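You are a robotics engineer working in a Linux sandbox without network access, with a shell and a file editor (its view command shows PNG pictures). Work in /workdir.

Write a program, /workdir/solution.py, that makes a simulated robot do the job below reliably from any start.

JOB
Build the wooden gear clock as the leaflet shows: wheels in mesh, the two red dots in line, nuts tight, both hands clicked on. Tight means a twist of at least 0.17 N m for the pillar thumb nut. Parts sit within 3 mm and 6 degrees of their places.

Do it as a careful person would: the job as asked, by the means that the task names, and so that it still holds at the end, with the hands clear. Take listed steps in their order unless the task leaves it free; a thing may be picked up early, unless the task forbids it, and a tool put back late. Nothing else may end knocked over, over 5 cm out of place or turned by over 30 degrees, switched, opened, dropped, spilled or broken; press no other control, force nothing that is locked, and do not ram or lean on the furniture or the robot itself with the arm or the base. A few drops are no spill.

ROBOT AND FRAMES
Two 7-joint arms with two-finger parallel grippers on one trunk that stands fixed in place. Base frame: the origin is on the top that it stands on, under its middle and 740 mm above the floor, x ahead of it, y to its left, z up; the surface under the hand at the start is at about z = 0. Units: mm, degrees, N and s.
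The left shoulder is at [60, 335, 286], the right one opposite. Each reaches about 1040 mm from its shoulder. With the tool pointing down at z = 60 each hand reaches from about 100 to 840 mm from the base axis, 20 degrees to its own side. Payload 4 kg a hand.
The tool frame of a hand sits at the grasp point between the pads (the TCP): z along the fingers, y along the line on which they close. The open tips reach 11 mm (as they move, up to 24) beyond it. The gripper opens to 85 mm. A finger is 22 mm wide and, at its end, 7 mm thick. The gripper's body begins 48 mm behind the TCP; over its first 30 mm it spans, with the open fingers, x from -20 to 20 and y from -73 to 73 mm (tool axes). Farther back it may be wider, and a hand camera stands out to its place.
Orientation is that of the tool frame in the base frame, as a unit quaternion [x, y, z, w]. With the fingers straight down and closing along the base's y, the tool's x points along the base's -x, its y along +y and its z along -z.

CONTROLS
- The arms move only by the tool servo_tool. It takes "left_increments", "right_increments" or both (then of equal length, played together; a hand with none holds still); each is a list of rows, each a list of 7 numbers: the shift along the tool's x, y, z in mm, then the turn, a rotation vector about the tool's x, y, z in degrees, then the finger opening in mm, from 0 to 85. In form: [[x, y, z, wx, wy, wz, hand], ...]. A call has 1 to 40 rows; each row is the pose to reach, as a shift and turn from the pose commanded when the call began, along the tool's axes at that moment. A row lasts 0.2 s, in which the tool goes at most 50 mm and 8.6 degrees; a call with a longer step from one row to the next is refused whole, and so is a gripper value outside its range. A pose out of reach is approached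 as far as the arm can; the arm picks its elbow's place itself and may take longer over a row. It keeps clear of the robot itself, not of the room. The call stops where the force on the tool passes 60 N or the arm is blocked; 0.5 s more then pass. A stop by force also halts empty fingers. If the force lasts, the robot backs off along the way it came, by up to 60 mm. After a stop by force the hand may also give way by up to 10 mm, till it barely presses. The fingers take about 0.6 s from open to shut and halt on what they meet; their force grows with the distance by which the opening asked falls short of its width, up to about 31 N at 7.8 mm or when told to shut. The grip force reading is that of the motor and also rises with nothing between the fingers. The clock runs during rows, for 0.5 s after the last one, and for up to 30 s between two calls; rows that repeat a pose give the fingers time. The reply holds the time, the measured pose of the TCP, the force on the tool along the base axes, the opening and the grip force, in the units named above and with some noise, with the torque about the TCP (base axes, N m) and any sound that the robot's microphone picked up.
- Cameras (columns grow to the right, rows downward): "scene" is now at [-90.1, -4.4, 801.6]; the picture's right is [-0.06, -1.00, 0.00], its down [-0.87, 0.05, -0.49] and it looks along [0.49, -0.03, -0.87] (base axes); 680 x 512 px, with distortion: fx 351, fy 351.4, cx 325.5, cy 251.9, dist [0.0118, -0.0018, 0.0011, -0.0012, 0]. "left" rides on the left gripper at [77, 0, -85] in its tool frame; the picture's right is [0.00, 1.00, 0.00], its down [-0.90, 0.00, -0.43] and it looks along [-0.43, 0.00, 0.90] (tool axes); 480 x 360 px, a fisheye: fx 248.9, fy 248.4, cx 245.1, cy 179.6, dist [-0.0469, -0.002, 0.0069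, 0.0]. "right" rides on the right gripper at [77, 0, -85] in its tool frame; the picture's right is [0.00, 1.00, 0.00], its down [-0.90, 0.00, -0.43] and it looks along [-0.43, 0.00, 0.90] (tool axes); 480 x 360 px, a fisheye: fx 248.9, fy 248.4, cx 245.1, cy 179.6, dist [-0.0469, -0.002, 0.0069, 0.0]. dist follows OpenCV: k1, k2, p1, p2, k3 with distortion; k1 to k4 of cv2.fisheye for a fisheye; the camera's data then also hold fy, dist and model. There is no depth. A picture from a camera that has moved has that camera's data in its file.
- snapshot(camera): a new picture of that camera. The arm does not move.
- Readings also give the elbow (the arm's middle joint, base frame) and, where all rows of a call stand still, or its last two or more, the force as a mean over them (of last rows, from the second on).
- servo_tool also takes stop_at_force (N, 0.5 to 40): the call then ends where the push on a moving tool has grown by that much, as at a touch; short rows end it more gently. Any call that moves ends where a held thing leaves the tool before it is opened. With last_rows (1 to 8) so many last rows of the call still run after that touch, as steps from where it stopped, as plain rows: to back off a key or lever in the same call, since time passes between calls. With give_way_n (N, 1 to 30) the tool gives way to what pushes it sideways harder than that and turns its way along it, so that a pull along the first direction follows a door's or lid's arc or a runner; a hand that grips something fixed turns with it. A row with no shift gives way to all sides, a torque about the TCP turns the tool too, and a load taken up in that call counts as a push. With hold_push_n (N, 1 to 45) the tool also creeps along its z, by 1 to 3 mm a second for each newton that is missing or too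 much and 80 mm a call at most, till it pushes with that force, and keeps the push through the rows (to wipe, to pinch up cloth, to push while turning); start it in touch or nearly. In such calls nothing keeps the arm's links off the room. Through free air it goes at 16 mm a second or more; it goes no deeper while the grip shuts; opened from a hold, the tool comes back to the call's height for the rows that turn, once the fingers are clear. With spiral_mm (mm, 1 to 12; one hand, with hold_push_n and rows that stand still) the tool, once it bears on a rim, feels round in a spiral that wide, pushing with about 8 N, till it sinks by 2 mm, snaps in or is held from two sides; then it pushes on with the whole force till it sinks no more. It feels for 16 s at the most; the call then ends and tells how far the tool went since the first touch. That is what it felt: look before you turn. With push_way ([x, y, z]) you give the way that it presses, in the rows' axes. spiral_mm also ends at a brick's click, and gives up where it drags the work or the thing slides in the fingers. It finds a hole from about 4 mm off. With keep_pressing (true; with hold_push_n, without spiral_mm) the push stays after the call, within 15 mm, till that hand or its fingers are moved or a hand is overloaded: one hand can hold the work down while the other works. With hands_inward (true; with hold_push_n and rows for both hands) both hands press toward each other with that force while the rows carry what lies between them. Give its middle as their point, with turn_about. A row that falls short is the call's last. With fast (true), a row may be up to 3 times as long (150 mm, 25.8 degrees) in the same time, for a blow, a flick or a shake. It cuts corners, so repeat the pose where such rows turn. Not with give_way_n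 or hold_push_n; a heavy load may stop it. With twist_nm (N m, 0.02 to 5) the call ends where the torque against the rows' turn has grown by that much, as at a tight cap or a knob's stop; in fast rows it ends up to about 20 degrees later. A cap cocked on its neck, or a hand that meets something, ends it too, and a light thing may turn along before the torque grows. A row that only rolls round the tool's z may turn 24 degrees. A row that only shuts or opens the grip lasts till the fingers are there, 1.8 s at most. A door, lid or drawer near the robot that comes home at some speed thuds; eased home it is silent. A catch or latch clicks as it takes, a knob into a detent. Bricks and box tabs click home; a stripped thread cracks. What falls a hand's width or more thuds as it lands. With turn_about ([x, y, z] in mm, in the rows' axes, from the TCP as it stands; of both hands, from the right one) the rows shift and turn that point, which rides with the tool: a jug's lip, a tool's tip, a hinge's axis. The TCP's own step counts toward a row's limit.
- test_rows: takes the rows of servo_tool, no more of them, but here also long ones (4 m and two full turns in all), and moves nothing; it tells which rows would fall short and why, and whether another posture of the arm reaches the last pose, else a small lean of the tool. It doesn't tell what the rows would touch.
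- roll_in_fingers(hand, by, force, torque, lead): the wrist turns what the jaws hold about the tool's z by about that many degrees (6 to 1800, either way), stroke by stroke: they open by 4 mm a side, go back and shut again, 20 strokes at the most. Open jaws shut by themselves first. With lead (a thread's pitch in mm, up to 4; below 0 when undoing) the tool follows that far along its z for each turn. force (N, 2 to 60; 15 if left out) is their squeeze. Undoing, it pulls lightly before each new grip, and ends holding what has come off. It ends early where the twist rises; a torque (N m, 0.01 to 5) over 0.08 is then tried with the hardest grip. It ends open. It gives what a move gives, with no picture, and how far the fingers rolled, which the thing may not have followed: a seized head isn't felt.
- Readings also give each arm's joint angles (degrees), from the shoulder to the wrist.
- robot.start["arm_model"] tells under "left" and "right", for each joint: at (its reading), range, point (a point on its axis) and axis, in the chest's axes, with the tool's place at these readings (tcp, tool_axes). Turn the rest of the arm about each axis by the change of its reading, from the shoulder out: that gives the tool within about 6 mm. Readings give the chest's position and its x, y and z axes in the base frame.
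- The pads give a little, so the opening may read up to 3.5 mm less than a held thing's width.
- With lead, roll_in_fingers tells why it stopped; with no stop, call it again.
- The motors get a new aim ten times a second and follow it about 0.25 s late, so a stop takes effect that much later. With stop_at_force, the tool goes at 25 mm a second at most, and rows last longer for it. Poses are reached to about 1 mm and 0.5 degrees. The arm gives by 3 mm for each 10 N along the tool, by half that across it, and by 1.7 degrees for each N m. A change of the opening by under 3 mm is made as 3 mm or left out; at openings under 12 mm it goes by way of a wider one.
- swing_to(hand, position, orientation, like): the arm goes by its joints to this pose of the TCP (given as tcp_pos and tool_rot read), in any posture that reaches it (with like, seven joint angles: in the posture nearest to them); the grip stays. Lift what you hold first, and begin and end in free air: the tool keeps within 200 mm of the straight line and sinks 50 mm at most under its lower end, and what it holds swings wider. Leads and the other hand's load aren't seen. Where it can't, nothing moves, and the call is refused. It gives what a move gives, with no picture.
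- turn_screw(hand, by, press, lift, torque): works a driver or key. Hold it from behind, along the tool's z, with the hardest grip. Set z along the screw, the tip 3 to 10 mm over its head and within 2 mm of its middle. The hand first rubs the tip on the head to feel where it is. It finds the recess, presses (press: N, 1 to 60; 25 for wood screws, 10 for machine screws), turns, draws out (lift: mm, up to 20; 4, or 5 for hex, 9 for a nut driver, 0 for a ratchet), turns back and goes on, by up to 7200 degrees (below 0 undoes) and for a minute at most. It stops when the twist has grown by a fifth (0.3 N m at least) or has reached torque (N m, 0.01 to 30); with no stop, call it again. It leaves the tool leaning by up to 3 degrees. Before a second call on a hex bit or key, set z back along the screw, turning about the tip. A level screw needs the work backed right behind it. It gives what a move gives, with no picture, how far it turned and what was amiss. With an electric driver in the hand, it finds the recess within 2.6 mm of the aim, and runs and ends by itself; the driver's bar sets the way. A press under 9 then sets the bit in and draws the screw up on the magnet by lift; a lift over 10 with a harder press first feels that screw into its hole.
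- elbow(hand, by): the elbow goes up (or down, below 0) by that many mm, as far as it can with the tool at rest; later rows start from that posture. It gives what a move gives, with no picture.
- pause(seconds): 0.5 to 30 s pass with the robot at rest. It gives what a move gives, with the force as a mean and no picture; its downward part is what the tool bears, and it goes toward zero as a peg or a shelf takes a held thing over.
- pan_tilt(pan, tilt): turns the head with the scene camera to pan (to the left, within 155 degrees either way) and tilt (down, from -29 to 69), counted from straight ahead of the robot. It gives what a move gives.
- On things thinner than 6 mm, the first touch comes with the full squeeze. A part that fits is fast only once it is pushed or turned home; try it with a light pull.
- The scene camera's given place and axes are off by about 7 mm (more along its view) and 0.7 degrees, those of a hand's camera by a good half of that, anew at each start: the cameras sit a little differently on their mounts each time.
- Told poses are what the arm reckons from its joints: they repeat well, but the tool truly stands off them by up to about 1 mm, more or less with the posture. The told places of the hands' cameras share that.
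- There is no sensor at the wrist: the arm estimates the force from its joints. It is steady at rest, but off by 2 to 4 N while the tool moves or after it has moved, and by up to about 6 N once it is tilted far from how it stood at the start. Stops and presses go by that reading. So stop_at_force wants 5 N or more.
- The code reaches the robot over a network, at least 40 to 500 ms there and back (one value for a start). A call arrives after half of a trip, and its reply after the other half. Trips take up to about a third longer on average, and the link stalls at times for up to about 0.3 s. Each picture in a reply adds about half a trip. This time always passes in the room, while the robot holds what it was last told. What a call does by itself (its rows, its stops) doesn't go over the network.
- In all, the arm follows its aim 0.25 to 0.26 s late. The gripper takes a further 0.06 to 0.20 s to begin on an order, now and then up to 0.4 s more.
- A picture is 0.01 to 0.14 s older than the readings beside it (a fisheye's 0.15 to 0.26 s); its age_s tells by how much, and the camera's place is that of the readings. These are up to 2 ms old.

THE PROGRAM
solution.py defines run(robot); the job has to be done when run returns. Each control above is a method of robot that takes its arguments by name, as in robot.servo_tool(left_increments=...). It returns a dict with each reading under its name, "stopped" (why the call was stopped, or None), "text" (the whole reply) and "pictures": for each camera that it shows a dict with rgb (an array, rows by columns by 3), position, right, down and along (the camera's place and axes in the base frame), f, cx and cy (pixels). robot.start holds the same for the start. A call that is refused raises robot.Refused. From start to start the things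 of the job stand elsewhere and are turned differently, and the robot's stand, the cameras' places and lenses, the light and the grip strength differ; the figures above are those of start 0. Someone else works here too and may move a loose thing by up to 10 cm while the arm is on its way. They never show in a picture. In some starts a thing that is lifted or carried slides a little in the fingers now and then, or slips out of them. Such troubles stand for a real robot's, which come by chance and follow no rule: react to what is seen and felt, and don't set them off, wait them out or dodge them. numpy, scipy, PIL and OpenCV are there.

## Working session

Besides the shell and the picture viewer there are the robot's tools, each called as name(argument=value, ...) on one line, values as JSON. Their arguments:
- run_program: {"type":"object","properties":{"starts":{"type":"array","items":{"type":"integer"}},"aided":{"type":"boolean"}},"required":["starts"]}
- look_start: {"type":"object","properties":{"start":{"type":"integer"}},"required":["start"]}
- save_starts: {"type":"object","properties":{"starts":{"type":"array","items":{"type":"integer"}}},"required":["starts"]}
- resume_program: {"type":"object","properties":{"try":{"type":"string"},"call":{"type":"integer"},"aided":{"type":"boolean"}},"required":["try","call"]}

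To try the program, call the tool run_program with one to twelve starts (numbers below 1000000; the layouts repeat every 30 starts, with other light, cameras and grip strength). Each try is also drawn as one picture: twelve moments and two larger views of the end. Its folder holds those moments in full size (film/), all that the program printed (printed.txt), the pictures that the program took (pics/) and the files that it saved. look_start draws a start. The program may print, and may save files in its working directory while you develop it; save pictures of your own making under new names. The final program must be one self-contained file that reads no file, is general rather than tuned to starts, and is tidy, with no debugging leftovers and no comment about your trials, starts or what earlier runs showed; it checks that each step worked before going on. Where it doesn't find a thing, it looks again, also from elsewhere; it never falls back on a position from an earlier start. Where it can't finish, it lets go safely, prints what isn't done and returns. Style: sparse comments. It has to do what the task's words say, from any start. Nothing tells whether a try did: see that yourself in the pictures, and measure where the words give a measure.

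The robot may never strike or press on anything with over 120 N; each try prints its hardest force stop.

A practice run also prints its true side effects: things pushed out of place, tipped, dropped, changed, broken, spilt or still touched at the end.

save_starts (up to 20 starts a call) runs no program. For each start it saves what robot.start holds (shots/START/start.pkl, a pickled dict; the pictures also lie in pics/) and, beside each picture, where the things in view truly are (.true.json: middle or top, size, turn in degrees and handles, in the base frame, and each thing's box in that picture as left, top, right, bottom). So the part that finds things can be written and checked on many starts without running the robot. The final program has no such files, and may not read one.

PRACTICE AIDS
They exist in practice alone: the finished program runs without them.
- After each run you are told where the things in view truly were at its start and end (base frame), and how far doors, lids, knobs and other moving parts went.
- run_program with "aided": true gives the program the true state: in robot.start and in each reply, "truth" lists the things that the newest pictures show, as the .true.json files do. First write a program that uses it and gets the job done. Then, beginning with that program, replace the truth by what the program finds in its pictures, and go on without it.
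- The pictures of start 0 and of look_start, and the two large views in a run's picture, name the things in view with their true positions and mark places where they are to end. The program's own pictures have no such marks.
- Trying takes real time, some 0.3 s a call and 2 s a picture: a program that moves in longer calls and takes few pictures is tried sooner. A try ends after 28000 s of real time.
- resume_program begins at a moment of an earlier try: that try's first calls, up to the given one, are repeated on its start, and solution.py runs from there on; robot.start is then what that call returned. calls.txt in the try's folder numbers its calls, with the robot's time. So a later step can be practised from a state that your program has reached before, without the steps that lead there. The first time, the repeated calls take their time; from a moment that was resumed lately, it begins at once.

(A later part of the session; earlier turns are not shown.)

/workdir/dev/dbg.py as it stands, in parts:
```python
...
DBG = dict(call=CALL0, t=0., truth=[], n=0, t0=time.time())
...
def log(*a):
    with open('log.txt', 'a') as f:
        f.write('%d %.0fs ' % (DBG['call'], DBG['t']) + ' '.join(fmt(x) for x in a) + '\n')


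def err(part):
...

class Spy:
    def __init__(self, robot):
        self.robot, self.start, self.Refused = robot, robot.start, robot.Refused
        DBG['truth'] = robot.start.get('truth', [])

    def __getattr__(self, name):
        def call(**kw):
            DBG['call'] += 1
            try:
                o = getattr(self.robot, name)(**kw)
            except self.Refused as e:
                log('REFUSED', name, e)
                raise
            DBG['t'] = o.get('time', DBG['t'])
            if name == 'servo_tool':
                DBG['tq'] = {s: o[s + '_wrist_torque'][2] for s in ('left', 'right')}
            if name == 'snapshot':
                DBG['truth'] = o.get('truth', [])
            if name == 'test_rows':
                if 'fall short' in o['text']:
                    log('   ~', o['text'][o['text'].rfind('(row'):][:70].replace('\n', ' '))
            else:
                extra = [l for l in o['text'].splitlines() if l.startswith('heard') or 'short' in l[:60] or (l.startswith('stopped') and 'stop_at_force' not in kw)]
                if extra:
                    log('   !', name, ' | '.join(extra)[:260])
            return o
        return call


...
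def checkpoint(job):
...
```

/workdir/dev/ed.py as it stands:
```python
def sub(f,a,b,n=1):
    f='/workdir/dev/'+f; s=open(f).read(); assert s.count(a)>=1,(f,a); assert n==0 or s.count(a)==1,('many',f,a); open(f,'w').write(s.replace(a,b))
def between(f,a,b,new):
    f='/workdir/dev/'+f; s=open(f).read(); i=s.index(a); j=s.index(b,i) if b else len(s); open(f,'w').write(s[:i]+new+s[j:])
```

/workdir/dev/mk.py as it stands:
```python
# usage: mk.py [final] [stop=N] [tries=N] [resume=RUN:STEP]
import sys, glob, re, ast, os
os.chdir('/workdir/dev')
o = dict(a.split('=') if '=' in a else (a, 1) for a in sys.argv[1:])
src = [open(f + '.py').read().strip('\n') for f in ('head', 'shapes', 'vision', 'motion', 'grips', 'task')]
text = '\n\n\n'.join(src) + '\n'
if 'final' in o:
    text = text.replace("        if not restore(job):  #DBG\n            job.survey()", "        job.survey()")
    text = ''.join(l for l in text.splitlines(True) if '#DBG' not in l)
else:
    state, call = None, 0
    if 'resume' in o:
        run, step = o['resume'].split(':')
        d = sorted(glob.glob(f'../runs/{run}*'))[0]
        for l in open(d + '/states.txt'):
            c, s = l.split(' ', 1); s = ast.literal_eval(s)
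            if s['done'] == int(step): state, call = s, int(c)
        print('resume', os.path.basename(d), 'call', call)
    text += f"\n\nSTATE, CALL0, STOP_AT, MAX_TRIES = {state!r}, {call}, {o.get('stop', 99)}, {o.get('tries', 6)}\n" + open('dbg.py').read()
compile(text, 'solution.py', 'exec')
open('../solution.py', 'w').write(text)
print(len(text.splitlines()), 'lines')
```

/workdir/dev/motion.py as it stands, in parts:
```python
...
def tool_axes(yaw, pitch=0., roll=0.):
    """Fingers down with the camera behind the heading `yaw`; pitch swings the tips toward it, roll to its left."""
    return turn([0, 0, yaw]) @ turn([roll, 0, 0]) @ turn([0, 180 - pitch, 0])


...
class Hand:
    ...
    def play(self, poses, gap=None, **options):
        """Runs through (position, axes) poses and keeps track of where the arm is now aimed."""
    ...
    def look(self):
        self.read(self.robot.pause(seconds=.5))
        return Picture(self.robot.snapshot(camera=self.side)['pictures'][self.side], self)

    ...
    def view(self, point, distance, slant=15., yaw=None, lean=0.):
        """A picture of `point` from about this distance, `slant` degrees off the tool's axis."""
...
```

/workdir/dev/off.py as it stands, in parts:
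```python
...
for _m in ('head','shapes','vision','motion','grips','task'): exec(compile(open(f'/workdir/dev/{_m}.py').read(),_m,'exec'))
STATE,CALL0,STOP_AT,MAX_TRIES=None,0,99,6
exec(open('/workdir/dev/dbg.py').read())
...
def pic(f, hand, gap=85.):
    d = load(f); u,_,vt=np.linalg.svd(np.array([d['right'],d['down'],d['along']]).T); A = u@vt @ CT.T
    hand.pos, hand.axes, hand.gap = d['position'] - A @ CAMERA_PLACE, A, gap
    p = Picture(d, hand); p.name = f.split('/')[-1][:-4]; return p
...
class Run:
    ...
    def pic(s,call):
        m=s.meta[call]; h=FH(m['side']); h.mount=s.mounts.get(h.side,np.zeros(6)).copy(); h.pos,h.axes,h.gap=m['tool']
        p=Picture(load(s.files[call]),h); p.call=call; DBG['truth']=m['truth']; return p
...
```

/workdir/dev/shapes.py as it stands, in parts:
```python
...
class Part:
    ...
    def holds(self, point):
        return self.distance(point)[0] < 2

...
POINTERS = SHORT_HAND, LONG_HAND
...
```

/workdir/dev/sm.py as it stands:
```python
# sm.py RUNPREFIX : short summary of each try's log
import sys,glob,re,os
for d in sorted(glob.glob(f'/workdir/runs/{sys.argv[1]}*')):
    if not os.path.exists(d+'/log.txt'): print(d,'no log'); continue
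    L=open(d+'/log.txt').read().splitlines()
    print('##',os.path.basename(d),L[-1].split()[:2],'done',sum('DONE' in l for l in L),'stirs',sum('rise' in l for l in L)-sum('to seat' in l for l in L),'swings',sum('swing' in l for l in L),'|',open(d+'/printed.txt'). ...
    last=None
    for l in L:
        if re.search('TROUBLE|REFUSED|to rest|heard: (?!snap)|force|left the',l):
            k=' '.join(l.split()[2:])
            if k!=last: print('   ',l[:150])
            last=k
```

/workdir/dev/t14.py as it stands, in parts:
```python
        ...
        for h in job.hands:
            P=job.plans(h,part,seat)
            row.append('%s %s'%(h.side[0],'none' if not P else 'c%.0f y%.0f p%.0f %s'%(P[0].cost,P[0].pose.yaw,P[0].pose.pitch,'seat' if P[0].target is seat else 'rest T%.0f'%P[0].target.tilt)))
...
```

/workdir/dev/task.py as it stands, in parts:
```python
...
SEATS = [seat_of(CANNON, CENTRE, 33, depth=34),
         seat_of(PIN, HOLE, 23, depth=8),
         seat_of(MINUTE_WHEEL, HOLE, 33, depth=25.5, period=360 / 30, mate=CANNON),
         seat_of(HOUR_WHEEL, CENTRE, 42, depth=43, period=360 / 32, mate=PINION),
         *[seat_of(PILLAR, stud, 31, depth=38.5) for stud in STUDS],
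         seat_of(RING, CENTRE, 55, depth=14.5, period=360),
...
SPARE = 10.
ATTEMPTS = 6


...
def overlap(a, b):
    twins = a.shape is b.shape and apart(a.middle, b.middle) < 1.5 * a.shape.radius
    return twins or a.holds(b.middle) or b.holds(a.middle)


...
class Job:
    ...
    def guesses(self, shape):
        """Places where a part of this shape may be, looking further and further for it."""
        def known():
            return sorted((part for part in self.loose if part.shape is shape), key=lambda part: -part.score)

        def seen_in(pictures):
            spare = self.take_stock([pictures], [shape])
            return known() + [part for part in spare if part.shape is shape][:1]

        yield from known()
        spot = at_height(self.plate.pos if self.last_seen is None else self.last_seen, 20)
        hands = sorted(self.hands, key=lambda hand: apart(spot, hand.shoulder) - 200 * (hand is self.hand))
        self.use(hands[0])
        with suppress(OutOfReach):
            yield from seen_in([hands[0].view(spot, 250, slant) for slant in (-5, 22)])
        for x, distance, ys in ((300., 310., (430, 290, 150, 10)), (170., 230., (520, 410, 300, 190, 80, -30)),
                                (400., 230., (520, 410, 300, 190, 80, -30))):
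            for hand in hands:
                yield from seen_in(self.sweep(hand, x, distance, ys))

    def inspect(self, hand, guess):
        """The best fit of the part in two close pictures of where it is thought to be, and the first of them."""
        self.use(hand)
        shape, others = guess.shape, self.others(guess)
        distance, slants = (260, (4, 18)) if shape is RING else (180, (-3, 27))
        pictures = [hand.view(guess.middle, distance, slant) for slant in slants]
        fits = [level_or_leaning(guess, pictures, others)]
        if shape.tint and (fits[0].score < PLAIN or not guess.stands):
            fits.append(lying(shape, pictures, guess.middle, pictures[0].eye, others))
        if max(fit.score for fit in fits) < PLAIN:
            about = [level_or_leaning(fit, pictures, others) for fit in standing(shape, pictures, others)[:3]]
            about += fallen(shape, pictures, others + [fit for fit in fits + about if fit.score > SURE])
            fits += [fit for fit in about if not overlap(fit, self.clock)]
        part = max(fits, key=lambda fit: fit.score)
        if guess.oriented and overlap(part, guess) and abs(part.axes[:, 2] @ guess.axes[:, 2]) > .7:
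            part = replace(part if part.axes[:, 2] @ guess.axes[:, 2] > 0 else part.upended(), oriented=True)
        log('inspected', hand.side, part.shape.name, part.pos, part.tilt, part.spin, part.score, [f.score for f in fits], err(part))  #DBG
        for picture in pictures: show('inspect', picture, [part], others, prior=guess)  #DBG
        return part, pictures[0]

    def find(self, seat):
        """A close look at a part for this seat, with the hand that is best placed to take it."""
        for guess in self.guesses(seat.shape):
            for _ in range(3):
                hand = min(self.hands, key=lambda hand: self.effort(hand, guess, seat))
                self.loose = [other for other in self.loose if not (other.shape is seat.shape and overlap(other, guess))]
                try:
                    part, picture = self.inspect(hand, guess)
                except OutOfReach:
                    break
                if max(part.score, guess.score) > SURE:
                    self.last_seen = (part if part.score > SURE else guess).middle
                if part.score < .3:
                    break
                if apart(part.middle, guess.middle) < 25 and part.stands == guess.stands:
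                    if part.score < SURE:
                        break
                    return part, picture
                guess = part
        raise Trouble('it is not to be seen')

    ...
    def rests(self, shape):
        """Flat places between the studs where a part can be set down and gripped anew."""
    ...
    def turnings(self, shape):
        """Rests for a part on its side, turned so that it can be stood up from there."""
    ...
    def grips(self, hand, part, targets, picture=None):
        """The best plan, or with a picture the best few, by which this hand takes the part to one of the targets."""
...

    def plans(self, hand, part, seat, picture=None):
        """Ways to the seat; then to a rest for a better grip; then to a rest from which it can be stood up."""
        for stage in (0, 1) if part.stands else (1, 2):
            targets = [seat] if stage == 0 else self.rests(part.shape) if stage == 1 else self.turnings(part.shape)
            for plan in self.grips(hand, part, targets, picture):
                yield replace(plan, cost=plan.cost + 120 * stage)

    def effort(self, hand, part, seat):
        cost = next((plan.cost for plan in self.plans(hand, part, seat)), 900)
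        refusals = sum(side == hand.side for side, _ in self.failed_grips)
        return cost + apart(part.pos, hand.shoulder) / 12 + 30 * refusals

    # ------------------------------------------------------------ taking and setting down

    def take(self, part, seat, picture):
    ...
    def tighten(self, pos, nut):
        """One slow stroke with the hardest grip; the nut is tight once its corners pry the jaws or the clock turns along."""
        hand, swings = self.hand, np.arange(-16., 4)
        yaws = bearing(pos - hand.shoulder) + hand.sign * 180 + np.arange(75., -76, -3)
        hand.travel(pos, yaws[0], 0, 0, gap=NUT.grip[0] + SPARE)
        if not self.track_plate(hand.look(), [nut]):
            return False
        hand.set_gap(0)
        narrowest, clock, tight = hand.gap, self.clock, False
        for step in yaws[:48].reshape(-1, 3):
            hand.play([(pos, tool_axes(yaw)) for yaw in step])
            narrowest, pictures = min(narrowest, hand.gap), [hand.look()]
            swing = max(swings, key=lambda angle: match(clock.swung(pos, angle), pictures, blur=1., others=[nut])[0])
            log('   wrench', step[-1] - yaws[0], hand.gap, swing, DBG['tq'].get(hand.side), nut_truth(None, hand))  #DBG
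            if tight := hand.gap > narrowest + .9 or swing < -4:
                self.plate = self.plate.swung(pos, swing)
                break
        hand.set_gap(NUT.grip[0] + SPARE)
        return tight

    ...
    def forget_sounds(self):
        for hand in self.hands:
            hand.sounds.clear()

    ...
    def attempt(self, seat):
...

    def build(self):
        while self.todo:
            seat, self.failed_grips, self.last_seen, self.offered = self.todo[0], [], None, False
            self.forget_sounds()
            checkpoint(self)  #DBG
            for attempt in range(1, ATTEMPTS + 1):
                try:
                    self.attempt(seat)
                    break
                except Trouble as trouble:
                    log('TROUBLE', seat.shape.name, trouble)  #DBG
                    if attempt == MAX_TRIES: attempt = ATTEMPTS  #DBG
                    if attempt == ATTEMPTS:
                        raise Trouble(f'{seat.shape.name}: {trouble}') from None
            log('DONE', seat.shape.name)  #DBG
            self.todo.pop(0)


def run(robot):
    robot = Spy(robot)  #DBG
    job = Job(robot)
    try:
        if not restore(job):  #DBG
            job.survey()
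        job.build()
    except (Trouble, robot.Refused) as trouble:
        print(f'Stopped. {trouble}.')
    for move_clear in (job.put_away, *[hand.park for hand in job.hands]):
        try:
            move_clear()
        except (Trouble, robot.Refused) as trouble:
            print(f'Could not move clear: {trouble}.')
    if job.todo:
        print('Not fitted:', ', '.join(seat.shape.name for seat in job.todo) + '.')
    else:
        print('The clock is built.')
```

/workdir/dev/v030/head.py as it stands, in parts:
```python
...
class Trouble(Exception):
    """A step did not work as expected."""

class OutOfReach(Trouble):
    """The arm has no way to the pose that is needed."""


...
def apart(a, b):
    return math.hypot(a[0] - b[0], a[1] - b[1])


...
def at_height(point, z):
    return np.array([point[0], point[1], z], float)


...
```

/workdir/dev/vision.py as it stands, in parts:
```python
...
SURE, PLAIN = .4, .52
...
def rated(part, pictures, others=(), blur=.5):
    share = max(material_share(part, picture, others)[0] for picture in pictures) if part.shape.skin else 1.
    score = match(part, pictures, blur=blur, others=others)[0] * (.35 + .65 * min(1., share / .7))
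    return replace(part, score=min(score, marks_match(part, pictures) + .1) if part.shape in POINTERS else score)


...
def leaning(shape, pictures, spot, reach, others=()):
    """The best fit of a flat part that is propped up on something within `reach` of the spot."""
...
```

```bash
cd /workdir/dev; python3 - <<'E'
from ed import *
sub('head.py','''class OutOfReach(Trouble):''','''class Missing(Trouble):
    """A part cannot be found anywhere."""


class OutOfReach(Trouble):''')
sub('task.py',"ATTEMPTS = 6\n","ATTEMPTS = 8\n")
sub('task.py',"""    twins = a.shape is b.shape and apart(a.middle, b.middle) < 1.5 * a.shape.radius
    return twins or a.holds(b.middle) or b.holds(a.middle)""","""    alike = a.shape is b.shape or a.shape in POINTERS and b.shape in POINTERS
    return alike and apart(a.middle, b.middle) < 1.5 * a.shape.radius or a.holds(b.middle) or b.holds(a.middle)""")
sub('task.py',"""            yield from seen_in([hands[0].view(spot, 250, slant) for slant in (-5, 22)])
""","""            pictures = [hands[0].view(spot, 250, slant) for slant in (-5, 22)]
            yield from seen_in(pictures)
            if not shape.tint and (propped := leaning(shape, pictures, at_height(spot, 45), 70, [self.clock])).score > .25:
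                log('   propped', propped.middle, propped.tilt, propped.score, err(propped))  #DBG
                yield propped
""")
sub('task.py','''"""The best fit of the part in two close pictures of where it is thought to be, and the first of them."""''','''"""The best fit of the part in close pictures of where it is thought to be, and the first of them."""''')
sub('task.py',"""        part = max(fits, key=lambda fit: fit.score)
        if guess.oriented""","""        part = max(fits, key=lambda fit: fit.score)
        if not shape.tint and (part.score < PLAIN or max(part.tilt, guess.tilt) > 12):
            with suppress(OutOfReach):
                pictures.append(hand.view(guess.middle, distance, 20, hand.yaw + 90))
            propped = leaning(shape, pictures, guess.middle, 25, others)
            fits.append(propped)  #DBG
            part = propped if propped.score > rated(part, pictures, others).score + .04 else part
        if guess.oriented""")
sub('task.py',"raise Trouble('it is not to be seen')","raise Missing('it is not to be seen')")
between('task.py','    def plans(self','    def effort(','''    def plans(self, hand, part, seat, picture=None):
        """Ways to the seat or to a rest, best first; a part on its side may first have to be turned on a rest."""
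        def stages():
            if not part.stands:
                yield self.rests(part.shape)
                yield self.turnings(part.shape)
            else:
                yield from ([seat], self.rests(part.shape))[::1 if part.tilt < 20 else -1]

        for rank, targets in enumerate(stages()):
            for plan in self.grips(hand, part, targets, picture) if targets else ():
                yield replace(plan, cost=plan.cost + 120 * rank)

''')
sub('task.py',"""            hand.play([(pos, tool_axes(yaw)) for yaw in step])
            narrowest, pictures = min(narrowest, hand.gap), [hand.look()]
""","""            before = hand.gap
            hand.play([(pos, tool_axes(yaw)) for yaw in step])
            # A sudden jump of the jaws is a loose nut skipping round, not a tight one prying them.
            narrowest, pictures = hand.gap if hand.gap > before + 1.4 else min(narrowest, hand.gap), [hand.look()]
""")
between('task.py','    def build(self):','def run(robot)','''    def fit(self, seat):
        self.failed_grips, self.last_seen, self.offered = [], None, False
        self.forget_sounds()
        checkpoint(self)  #DBG
        patience = ATTEMPTS
        patience = MAX_TRIES  #DBG
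        while True:
            try:
                return self.attempt(seat)
            except Trouble as trouble:
                log('TROUBLE', seat.shape.name, trouble)  #DBG
                patience -= 3 if isinstance(trouble, Missing) else 1
                if patience <= 0:
                    raise Trouble(f'{seat.shape.name}: {trouble}') from None

    def build(self):
        while self.todo:
            self.fit(self.todo[0])
            log('DONE', self.todo[0].shape.name)  #DBG
            self.todo.pop(0)


''')
sub('dbg.py',"""            DBG['call'] += 1
            try:
                o = getattr(self.robot, name)(**kw)
""","""            DBG['call'] += 1
            try:
                dropped = name == 'servo_tool' and DROPS and maybe_drop(kw)
                o = getattr(self.robot, name)(**kw)
                if dropped:
                    o = dict(o, stopped='the held thing left the tool')
""")
sub('dbg.py','class Spy:','''CHANCE = {'cannon pinion': .25, 'arbor pin': .3, 'minute wheel': .35, 'hour wheel': .35, 'ring pillar': .15, 'chapter ring': .35, 'thumb nut': .22, 'short hand': .7, 'long hand': .7}


def maybe_drop(kw):
    import random
    job = DBG['job']
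    hand, step = job.hand, len(SEATS) - len(job.todo)
    key = hand.side + '_increments'
    if not hand.held or key not in kw or len(kw) > 1:
        return False
    if step not in DBG.setdefault('drops', {}):
        r = random.Random('%s %d %d' % (DBG['seed'], step, DROPS))
        DBG['drops'][step] = [r.choice([0, 1, 1, 1, 1, 1, 1, 2, 3, 4]) if r.random() < CHANCE[hand.held.shape.name] else -1, r.random()]
    plan = DBG['drops'][step]
    plan[0] -= 1
    if plan[0] != -1:
        return False
    rows = kw[key][:1 + int(plan[1] * len(kw[key]))]
    kw[key] = rows + [rows[-1][:6] + [min(85., hand.gap + 8)]] * 4
    log('   DROP', hand.held.shape.name, len(rows), hand.aim[0] + hand.aim[1] @ rows[-1][:3])
    return True


class Spy:''')
sub('dbg.py',"        DBG['truth'] = robot.start.get('truth', [])\n","        DBG['truth'] = robot.start.get('truth', [])\n        DBG['seed'] = SEED or int(np.asarray(robot.start['pictures']['scene']['rgb'])[::16, ::16].sum())\n        log('seed', DBG['seed'])\n")
sub('mk.py',"""text += f"\\n\\nSTATE, CALL0, STOP_AT, MAX_TRIES = {state!r}, {call}, {o.get('stop', 99)}, {o.get('tries', 6)}\\n\"""","""text += f"\\n\\nSTATE, CALL0, STOP_AT, MAX_TRIES, DROPS, SEED = {state!r}, {call}, {o.get('stop', 99)}, {o.get('tries', 8)}, {o.get('drops', 0)}, {1 if state else 0}\\n\"""")
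sub('off.py',"STATE,CALL0,STOP_AT,MAX_TRIES=None,0,99,6","STATE,CALL0,STOP_AT,MAX_TRIES,DROPS,SEED=None,0,99,6,0,0")
sub('t14.py',"P=job.plans(h,part,seat)","P=[p for p in [next(job.plans(h,part,seat),None)] if p]")
sub('sm.py',"TROUBLE|REFUSED","DROP|TROUBLE|REFUSED")
E
python3 mk.py; python3 t14.py 15 20 25 | cut -c1-150
```

```text
1911 lines
--- 15 [260.  85.   0.] 6.000000000000001
  cannon pinion  [355. 296.  44.] T0 | l c2 y52 p0 seat | r c17 y-16 p8 seat   0.1s
  arbor pin      [177. 254.  14.] T127 | l c237 y51 p-45 rest T101 | r c179 y51 p0 rest T101   2.3s
  minute wheel   [230. 392.  30.] T0 | l c24 y52 p-16 seat | r c25 y-143 p-16 seat   0.1s
  hour wheel     [351. 406.  38.] T0 | l c2 y52 p0 seat | r c36 y-143 p-24 seat   0.1s
  ring pillar    [198. -75.  27.] T0 | l c2 y142 p0 seat | r c5 y-218 p0 seat   0.1s
  ring pillar    [ 198. -155.   27.] T0 | l c2 y142 p0 seat | r c19 y-142 p8 seat   0.1s
  ring pillar    [ 198. -235.   27.] T0 | l c2 y142 p0 seat | r c32 y-165 p16 seat   0.1s
  chapter ring   [ 353. -175.   23.] T0 | l c3 y165 p0 seat | r c4 y-195 p0 seat   0.1s
  thumb nut      [ 198. -115.   21.] T0 | l c2 y142 p0 seat | r c5 y-218 p0 seat   0.1s
  thumb nut      [ 198. -195.   21.] T0 | l c2 y142 p0 seat | r c30 y-262 p-16 seat   0.1s
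  thumb nut      [ 214. -350.    6.] T0 | l c4 y201 p0 seat | r c36 y-46 p-24 seat   0.1s
  short hand     [ 321. -149.   23.] T0 | l c4 y0 p0 seat | r c4 y-180 p0 seat   0.0s
  long hand      [ 321. -201.   23.] T0 | l c4 y180 p0 seat | r c4 y0 p0 seat   0.0s
--- 20 [334.  44.   0.] 4.0
  cannon pinion  [399. 231.  44.] T0 | l c2 y142 p0 seat | r c5 y-218 p0 seat   0.1s
  arbor pin      [264. 269.  19.] T99 | l c77 y272 p-50 rest T0 | r c70 y-88 p-50 rest T0   0.0s
  minute wheel   [287. 340.  30.] T0 | l c17 y142 p8 seat | r c21 y-262 p8 seat   0.1s
  hour wheel     [409. 341.  38.] T0 | l c2 y142 p0 seat | r c25 y-142 p-16 seat   0.1s
  ring pillar    [ 242. -122.   27.] T0 | l c2 y139 p0 seat | r c5 y-221 p0 seat   0.1s
  ring pillar    [ 238. -202.   27.] T0 | l c2 y139 p0 seat | r c15 y-93 p8 seat   0.1s
  ring pillar    [ 232. -299.   24.] T0 | l c4 y201 p0 seat | r c32 y-316 p-16 seat   0.1s
  chapter ring   [ 391. -230.   23.] T0 | l c2 y132 p0 seat | r c6 y-228 p0 seat   0.1s
  thumb nut      [ 240. -162.   21.] T0 | l c2 y139 p0 seat | r c5 y-221 p0 seat   0.1s
  thumb nut      [ 235. -242.   21.] T0 | l c2 y139 p0 seat | r c25 y-25 p-16 seat   0.1s
  thumb nut      [ 150. -329.    6.] T0 | l c4 y201 p0 seat | r c182 y-182 p32 rest T0   0.2s
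  short hand     [ 361. -202.   23.] T0 | l c3 y177 p0 seat | r c4 y-183 p0 seat   0.0s
  long hand      [ 358. -254.   23.] T0 | l c3 y177 p0 seat | r c4 y-183 p0 seat   0.0s
--- 25 [216. -90.   0.] -178.00000000000003
  cannon pinion  [342. 106.  44.] T0 | l c7 y265 p0 seat | r c0 y-95 p0 seat   0.1s
  arbor pin      [227. 146.  30.] T0 | l c2 y52 p0 seat | r c6 y-241 p0 seat   0.1s
  minute wheel   [241. 226.  30.] T0 | l c16 y130 p8 seat | r c0 y-95 p0 seat   0.1s
  hour wheel     [363. 215.  38.] T0 | l c7 y265 p0 seat | r c0 y-95 p0 seat   0.1s
  ring pillar    [ 198. -275.   27.] T0 | l c2 y142 p0 seat | r c37 y-22 p-24 seat   0.1s
  ring pillar    [ 198. -355.   27.] T0 | l c22 y218 p8 seat | r c52 y-218 p24 seat   0.1s
  ring pillar    [ 198. -435.   27.] T0 | l c23 y97 p-16 seat | r c42 y-218 p16 seat   0.1s
  chapter ring   [ 353. -375.   23.] T0 | l c3 y165 p0 seat | r c4 y-195 p0 seat   0.1s
  thumb nut      [ 198. -315.   21.] T0 | l c2 y142 p0 seat | r c48 y-195 p24 seat   0.1s
  thumb nut      [ 198. -395.   21.] T0 | l c25 y142 p-16 seat | r c35 y-67 p-24 seat   0.1s
  thumb nut      [ 146. -440.    6.] T0 | l c23 y99 p-16 seat | r c50 y-254 p24 seat   0.1s
  short hand     [ 321. -349.   23.] T0 | l none | r c124 y-180 p0 rest T0   0.0s
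  long hand      [ 321. -401.   23.] T0 | l none | r c4 y-180 p0 seat   0.0s
```

```bash
cd /workdir/dev; cat > t29.py <<'E'
from off import *
for run in sorted(glob.glob('/workdir/runs/030*')):
    r=Run(os.path.basename(run)); out=[]; seen=set()
    for i,c in enumerate(r.cases):
        if c['tag'] in('inspect','hover','seated') and c['part'].shape in POINTERS:
            key=(c['tag'],c['part'].shape.name)
            if key in seen: continue
            seen.add(key)
            P=[r.pic(k['call']) for k in r.cases[i:i+2] if k['tag']==c['tag'] and np.allclose(k['part'].pos,c['part'].pos)]
            f=rated(c['part'],P,c['others']); g=rated(c['part'],P[-1:],c['others'])
            out.append('%s %s %.2f>%.2f/%.2f'%(c['part'].shape.name[0],c['tag'][:3],c['part'].score,f.score,g.score))
    print(r.name[-2:],' | '.join(out))
E
python3 t29.py 2>&1 | grep -v loose | cut -c1-200
```

```text
31 s ins 0.54>0.52/0.46 | s hov 0.53>0.51/0.48 | s sea 0.54>0.52/0.52 | l ins 0.51>0.51/0.48 | l hov 0.52>0.53/0.53 | l sea 0.44>0.48/0.48
34 s ins 0.56>0.55/0.52 | s hov 0.53>0.52/0.49 | s sea 0.51>0.48/0.48 | l ins 0.50>0.51/0.46 | l hov 0.44>0.39/0.36 | l sea 0.39>0.40/0.40
38 s ins 0.54>0.55/0.57 | s hov 0.56>0.51/0.51 | s sea 0.52>0.53/0.53 | l ins 0.53>0.52/0.51 | l hov 0.51>0.45/0.45 | l sea 0.42>0.42/0.42
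43 s ins 0.54>0.52/0.50 | s hov 0.49>0.46/0.43 | s sea 0.54>0.39/0.39 | l ins 0.50>0.48/0.46 | l hov 0.47>0.44/0.46 | l sea 0.40>0.41/0.41
45 
47 s ins 0.51>0.47/0.39 | s hov 0.51>0.49/0.47 | s sea 0.51>0.48/0.48 | l ins 0.53>0.54/0.54 | l hov 0.50>0.48/0.47 | l sea 0.46>0.47/0.47
48 
53 s ins 0.58>0.57/0.48 | s hov 0.57>0.57/0.56 | s sea 0.20>0.20/0.20
55 s ins 0.57>0.55/0.49 | s hov 0.52>0.51/0.51 | s sea 0.15>0.05/0.05
56 s ins 0.60>0.49/0.40 | s hov 0.56>0.49/0.48 | s sea 0.51>0.46/0.46 | l ins 0.57>0.53/0.47 | l hov 0.52>0.53/0.51 | l sea 0.41>0.45/0.45
63 s ins 0.57>0.56/0.46 | s hov 0.52>0.51/0.50 | s sea 0.55>0.52/0.52 | l ins 0.54>0.54/0.51 | l hov 0.50>0.48/0.45 | l sea 0.41>0.32/0.32
80 
```

```bash
cd /workdir/dev; python3 - <<'E'
from ed import *
sub('task.py',"if not shape.tint and (part.score < PLAIN or max(part.tilt, guess.tilt) > 12):","if not shape.tint and (part.score < .46 or max(part.tilt, guess.tilt) > 12):")
E
python3 mk.py final; python3 lint.py | head -20; python3 t26.py | cut -c1-170; python3 mk.py drops=1
```

```text
1721 lines
unused local ends in spokes
unused local x in joined
unused local y in joined
unused local z in joined
unused local gap in grey
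unused local now in misses
unused local plain in standing
unused param others in leaning
unused local start in rows
unused local axes in rows
unused local attempt in travel
unused local size in box_points
unused local low in clearance
unused local swings in closing_lines
unused param gap in clutter
unused param part in others
unused local others in take_stock
unused local radius in rests
unused local z in rests
unused local period in rests
flip 18 8 [ 329.26 -130.54   66.5 ]
     l c185 y255 p24 r0 w21 -> rest T90 y89 p-66 | r c179 y-105 p24 r0 w21 -> rest T90 y-61 p-66 9s
     l c78 y119 p-30 r0 w21 -> rest T0 y255 p60 | r c87 y-61 p25 r0 w21 -> rest T0 y-90 p-65 0s
     l c9 y134 p0 r0 w21 -> seat y90 p0 | r c13 y-226 p0 r0 w21 -> seat y-90 p0 0s
flip 18 9 [290.5   24.92  66.5 ]
     l c185 y255 p24 r0 w21 -> rest T90 y89 p-66 | r c179 y-105 p24 r0 w21 -> rest T90 y-61 p-66 10s
     l c78 y119 p-30 r0 w21 -> rest T0 y255 p60 | r c87 y-61 p25 r0 w21 -> rest T0 y-90 p-65 0s
     l c9 y134 p0 r0 w21 -> seat y90 p0 | r c13 y-226 p0 r0 w21 -> seat y-90 p0 0s
flip 18 10 [175.25 -86.38  66.5 ]
     l c185 y255 p24 r0 w21 -> rest T90 y89 p-66 | r c179 y-105 p24 r0 w21 -> rest T90 y-61 p-66 9s
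     l c78 y119 p-30 r0 w21 -> rest T0 y255 p60 | r c87 y-61 p25 r0 w21 -> rest T0 y-90 p-65 0s
     l c9 y134 p0 r0 w21 -> seat y90 p0 | r c13 y-226 p0 r0 w21 -> seat y-90 p0 0s
flip 25 8 [148.35 -26.92  66.5 ]
     l c185 y255 p24 r0 w21 -> rest T90 y62 p-66 | r c179 y-105 p24 r0 w21 -> rest T90 y-58 p-66 10s
     l c207 y122 p25 r0 w21 -> rest T90 y92 p25 | r c87 y-58 p25 r0 w21 -> rest T0 y-45 p-65 1s
     l c10 y152 p0 r0 w21 -> seat y90 p0 | r c26 y-186 p8 r0 w21 -> seat y-90 p8 0s
flip 25 9 [ 195.19 -180.13   66.5 ]
     l c185 y255 p24 r0 w21 -> rest T90 y62 p-66 | r c179 y-105 p24 r0 w21 -> rest T90 y-58 p-66 8s
     l c207 y122 p25 r0 w21 -> rest T90 y92 p25 | r c87 y-58 p25 r0 w21 -> rest T0 y-45 p-65 1s
     l c10 y152 p0 r0 w21 -> seat y90 p0 | r c23 y-208 p-8 r0 w21 -> seat y0 p-8 0s
flip 25 10 [304.46 -62.96  66.5 ]
     l c185 y255 p24 r0 w21 -> rest T90 y62 p-66 | r c179 y-105 p24 r0 w21 -> rest T90 y-58 p-66 11s
     l c207 y122 p25 r0 w21 -> rest T90 y92 p25 | r c87 y-58 p25 r0 w21 -> rest T0 y-45 p-65 1s
     l c10 y152 p0 r0 w21 -> seat y90 p0 | r c26 y-186 p8 r0 w21 -> seat y-90 p8 0s
flip 0 8 [364.69 -28.81  66.5 ]
     l c185 y255 p24 r0 w21 -> rest T90 y86 p-66 | r c179 y-105 p24 r0 w21 -> rest T90 y-64 p-66 11s
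     l c78 y116 p-30 r0 w21 -> rest T0 y255 p60 | r c87 y-64 p25 r0 w21 -> rest T0 y-90 p-65 0s
     l c9 y131 p0 r0 w21 -> seat y90 p0 | r c13 y-229 p0 r0 w21 -> seat y-90 p0 0s
flip 0 9 [334.12 128.46  66.5 ]
     l c185 y255 p24 r0 w21 -> rest T90 y86 p-66 | r c179 y-105 p24 r0 w21 -> rest T90 y-64 p-66 11s
     l c78 y116 p-30 r0 w21 -> rest T0 y255 p60 | r c87 y-64 p25 r0 w21 -> rest T0 y-90 p-65 0s
     l c9 y131 p0 r0 w21 -> seat y90 p0 | r c13 y-229 p0 r0 w21 -> seat y-90 p0 0s
flip 0 10 [213.2   23.35  66.5 ]
     l c185 y255 p24 r0 w21 -> rest T90 y86 p-66 | r c179 y-105 p24 r0 w21 -> rest T90 y-64 p-66 11s
     l c78 y116 p-30 r0 w21 -> rest T0 y255 p60 | r c87 y-64 p25 r0 w21 -> rest T0 y-90 p-65 0s
     l c9 y131 p0 r0 w21 -> seat y90 p0 | r c13 y-229 p0 r0 w21 -> seat y-90 p0 0s
1911 lines
```

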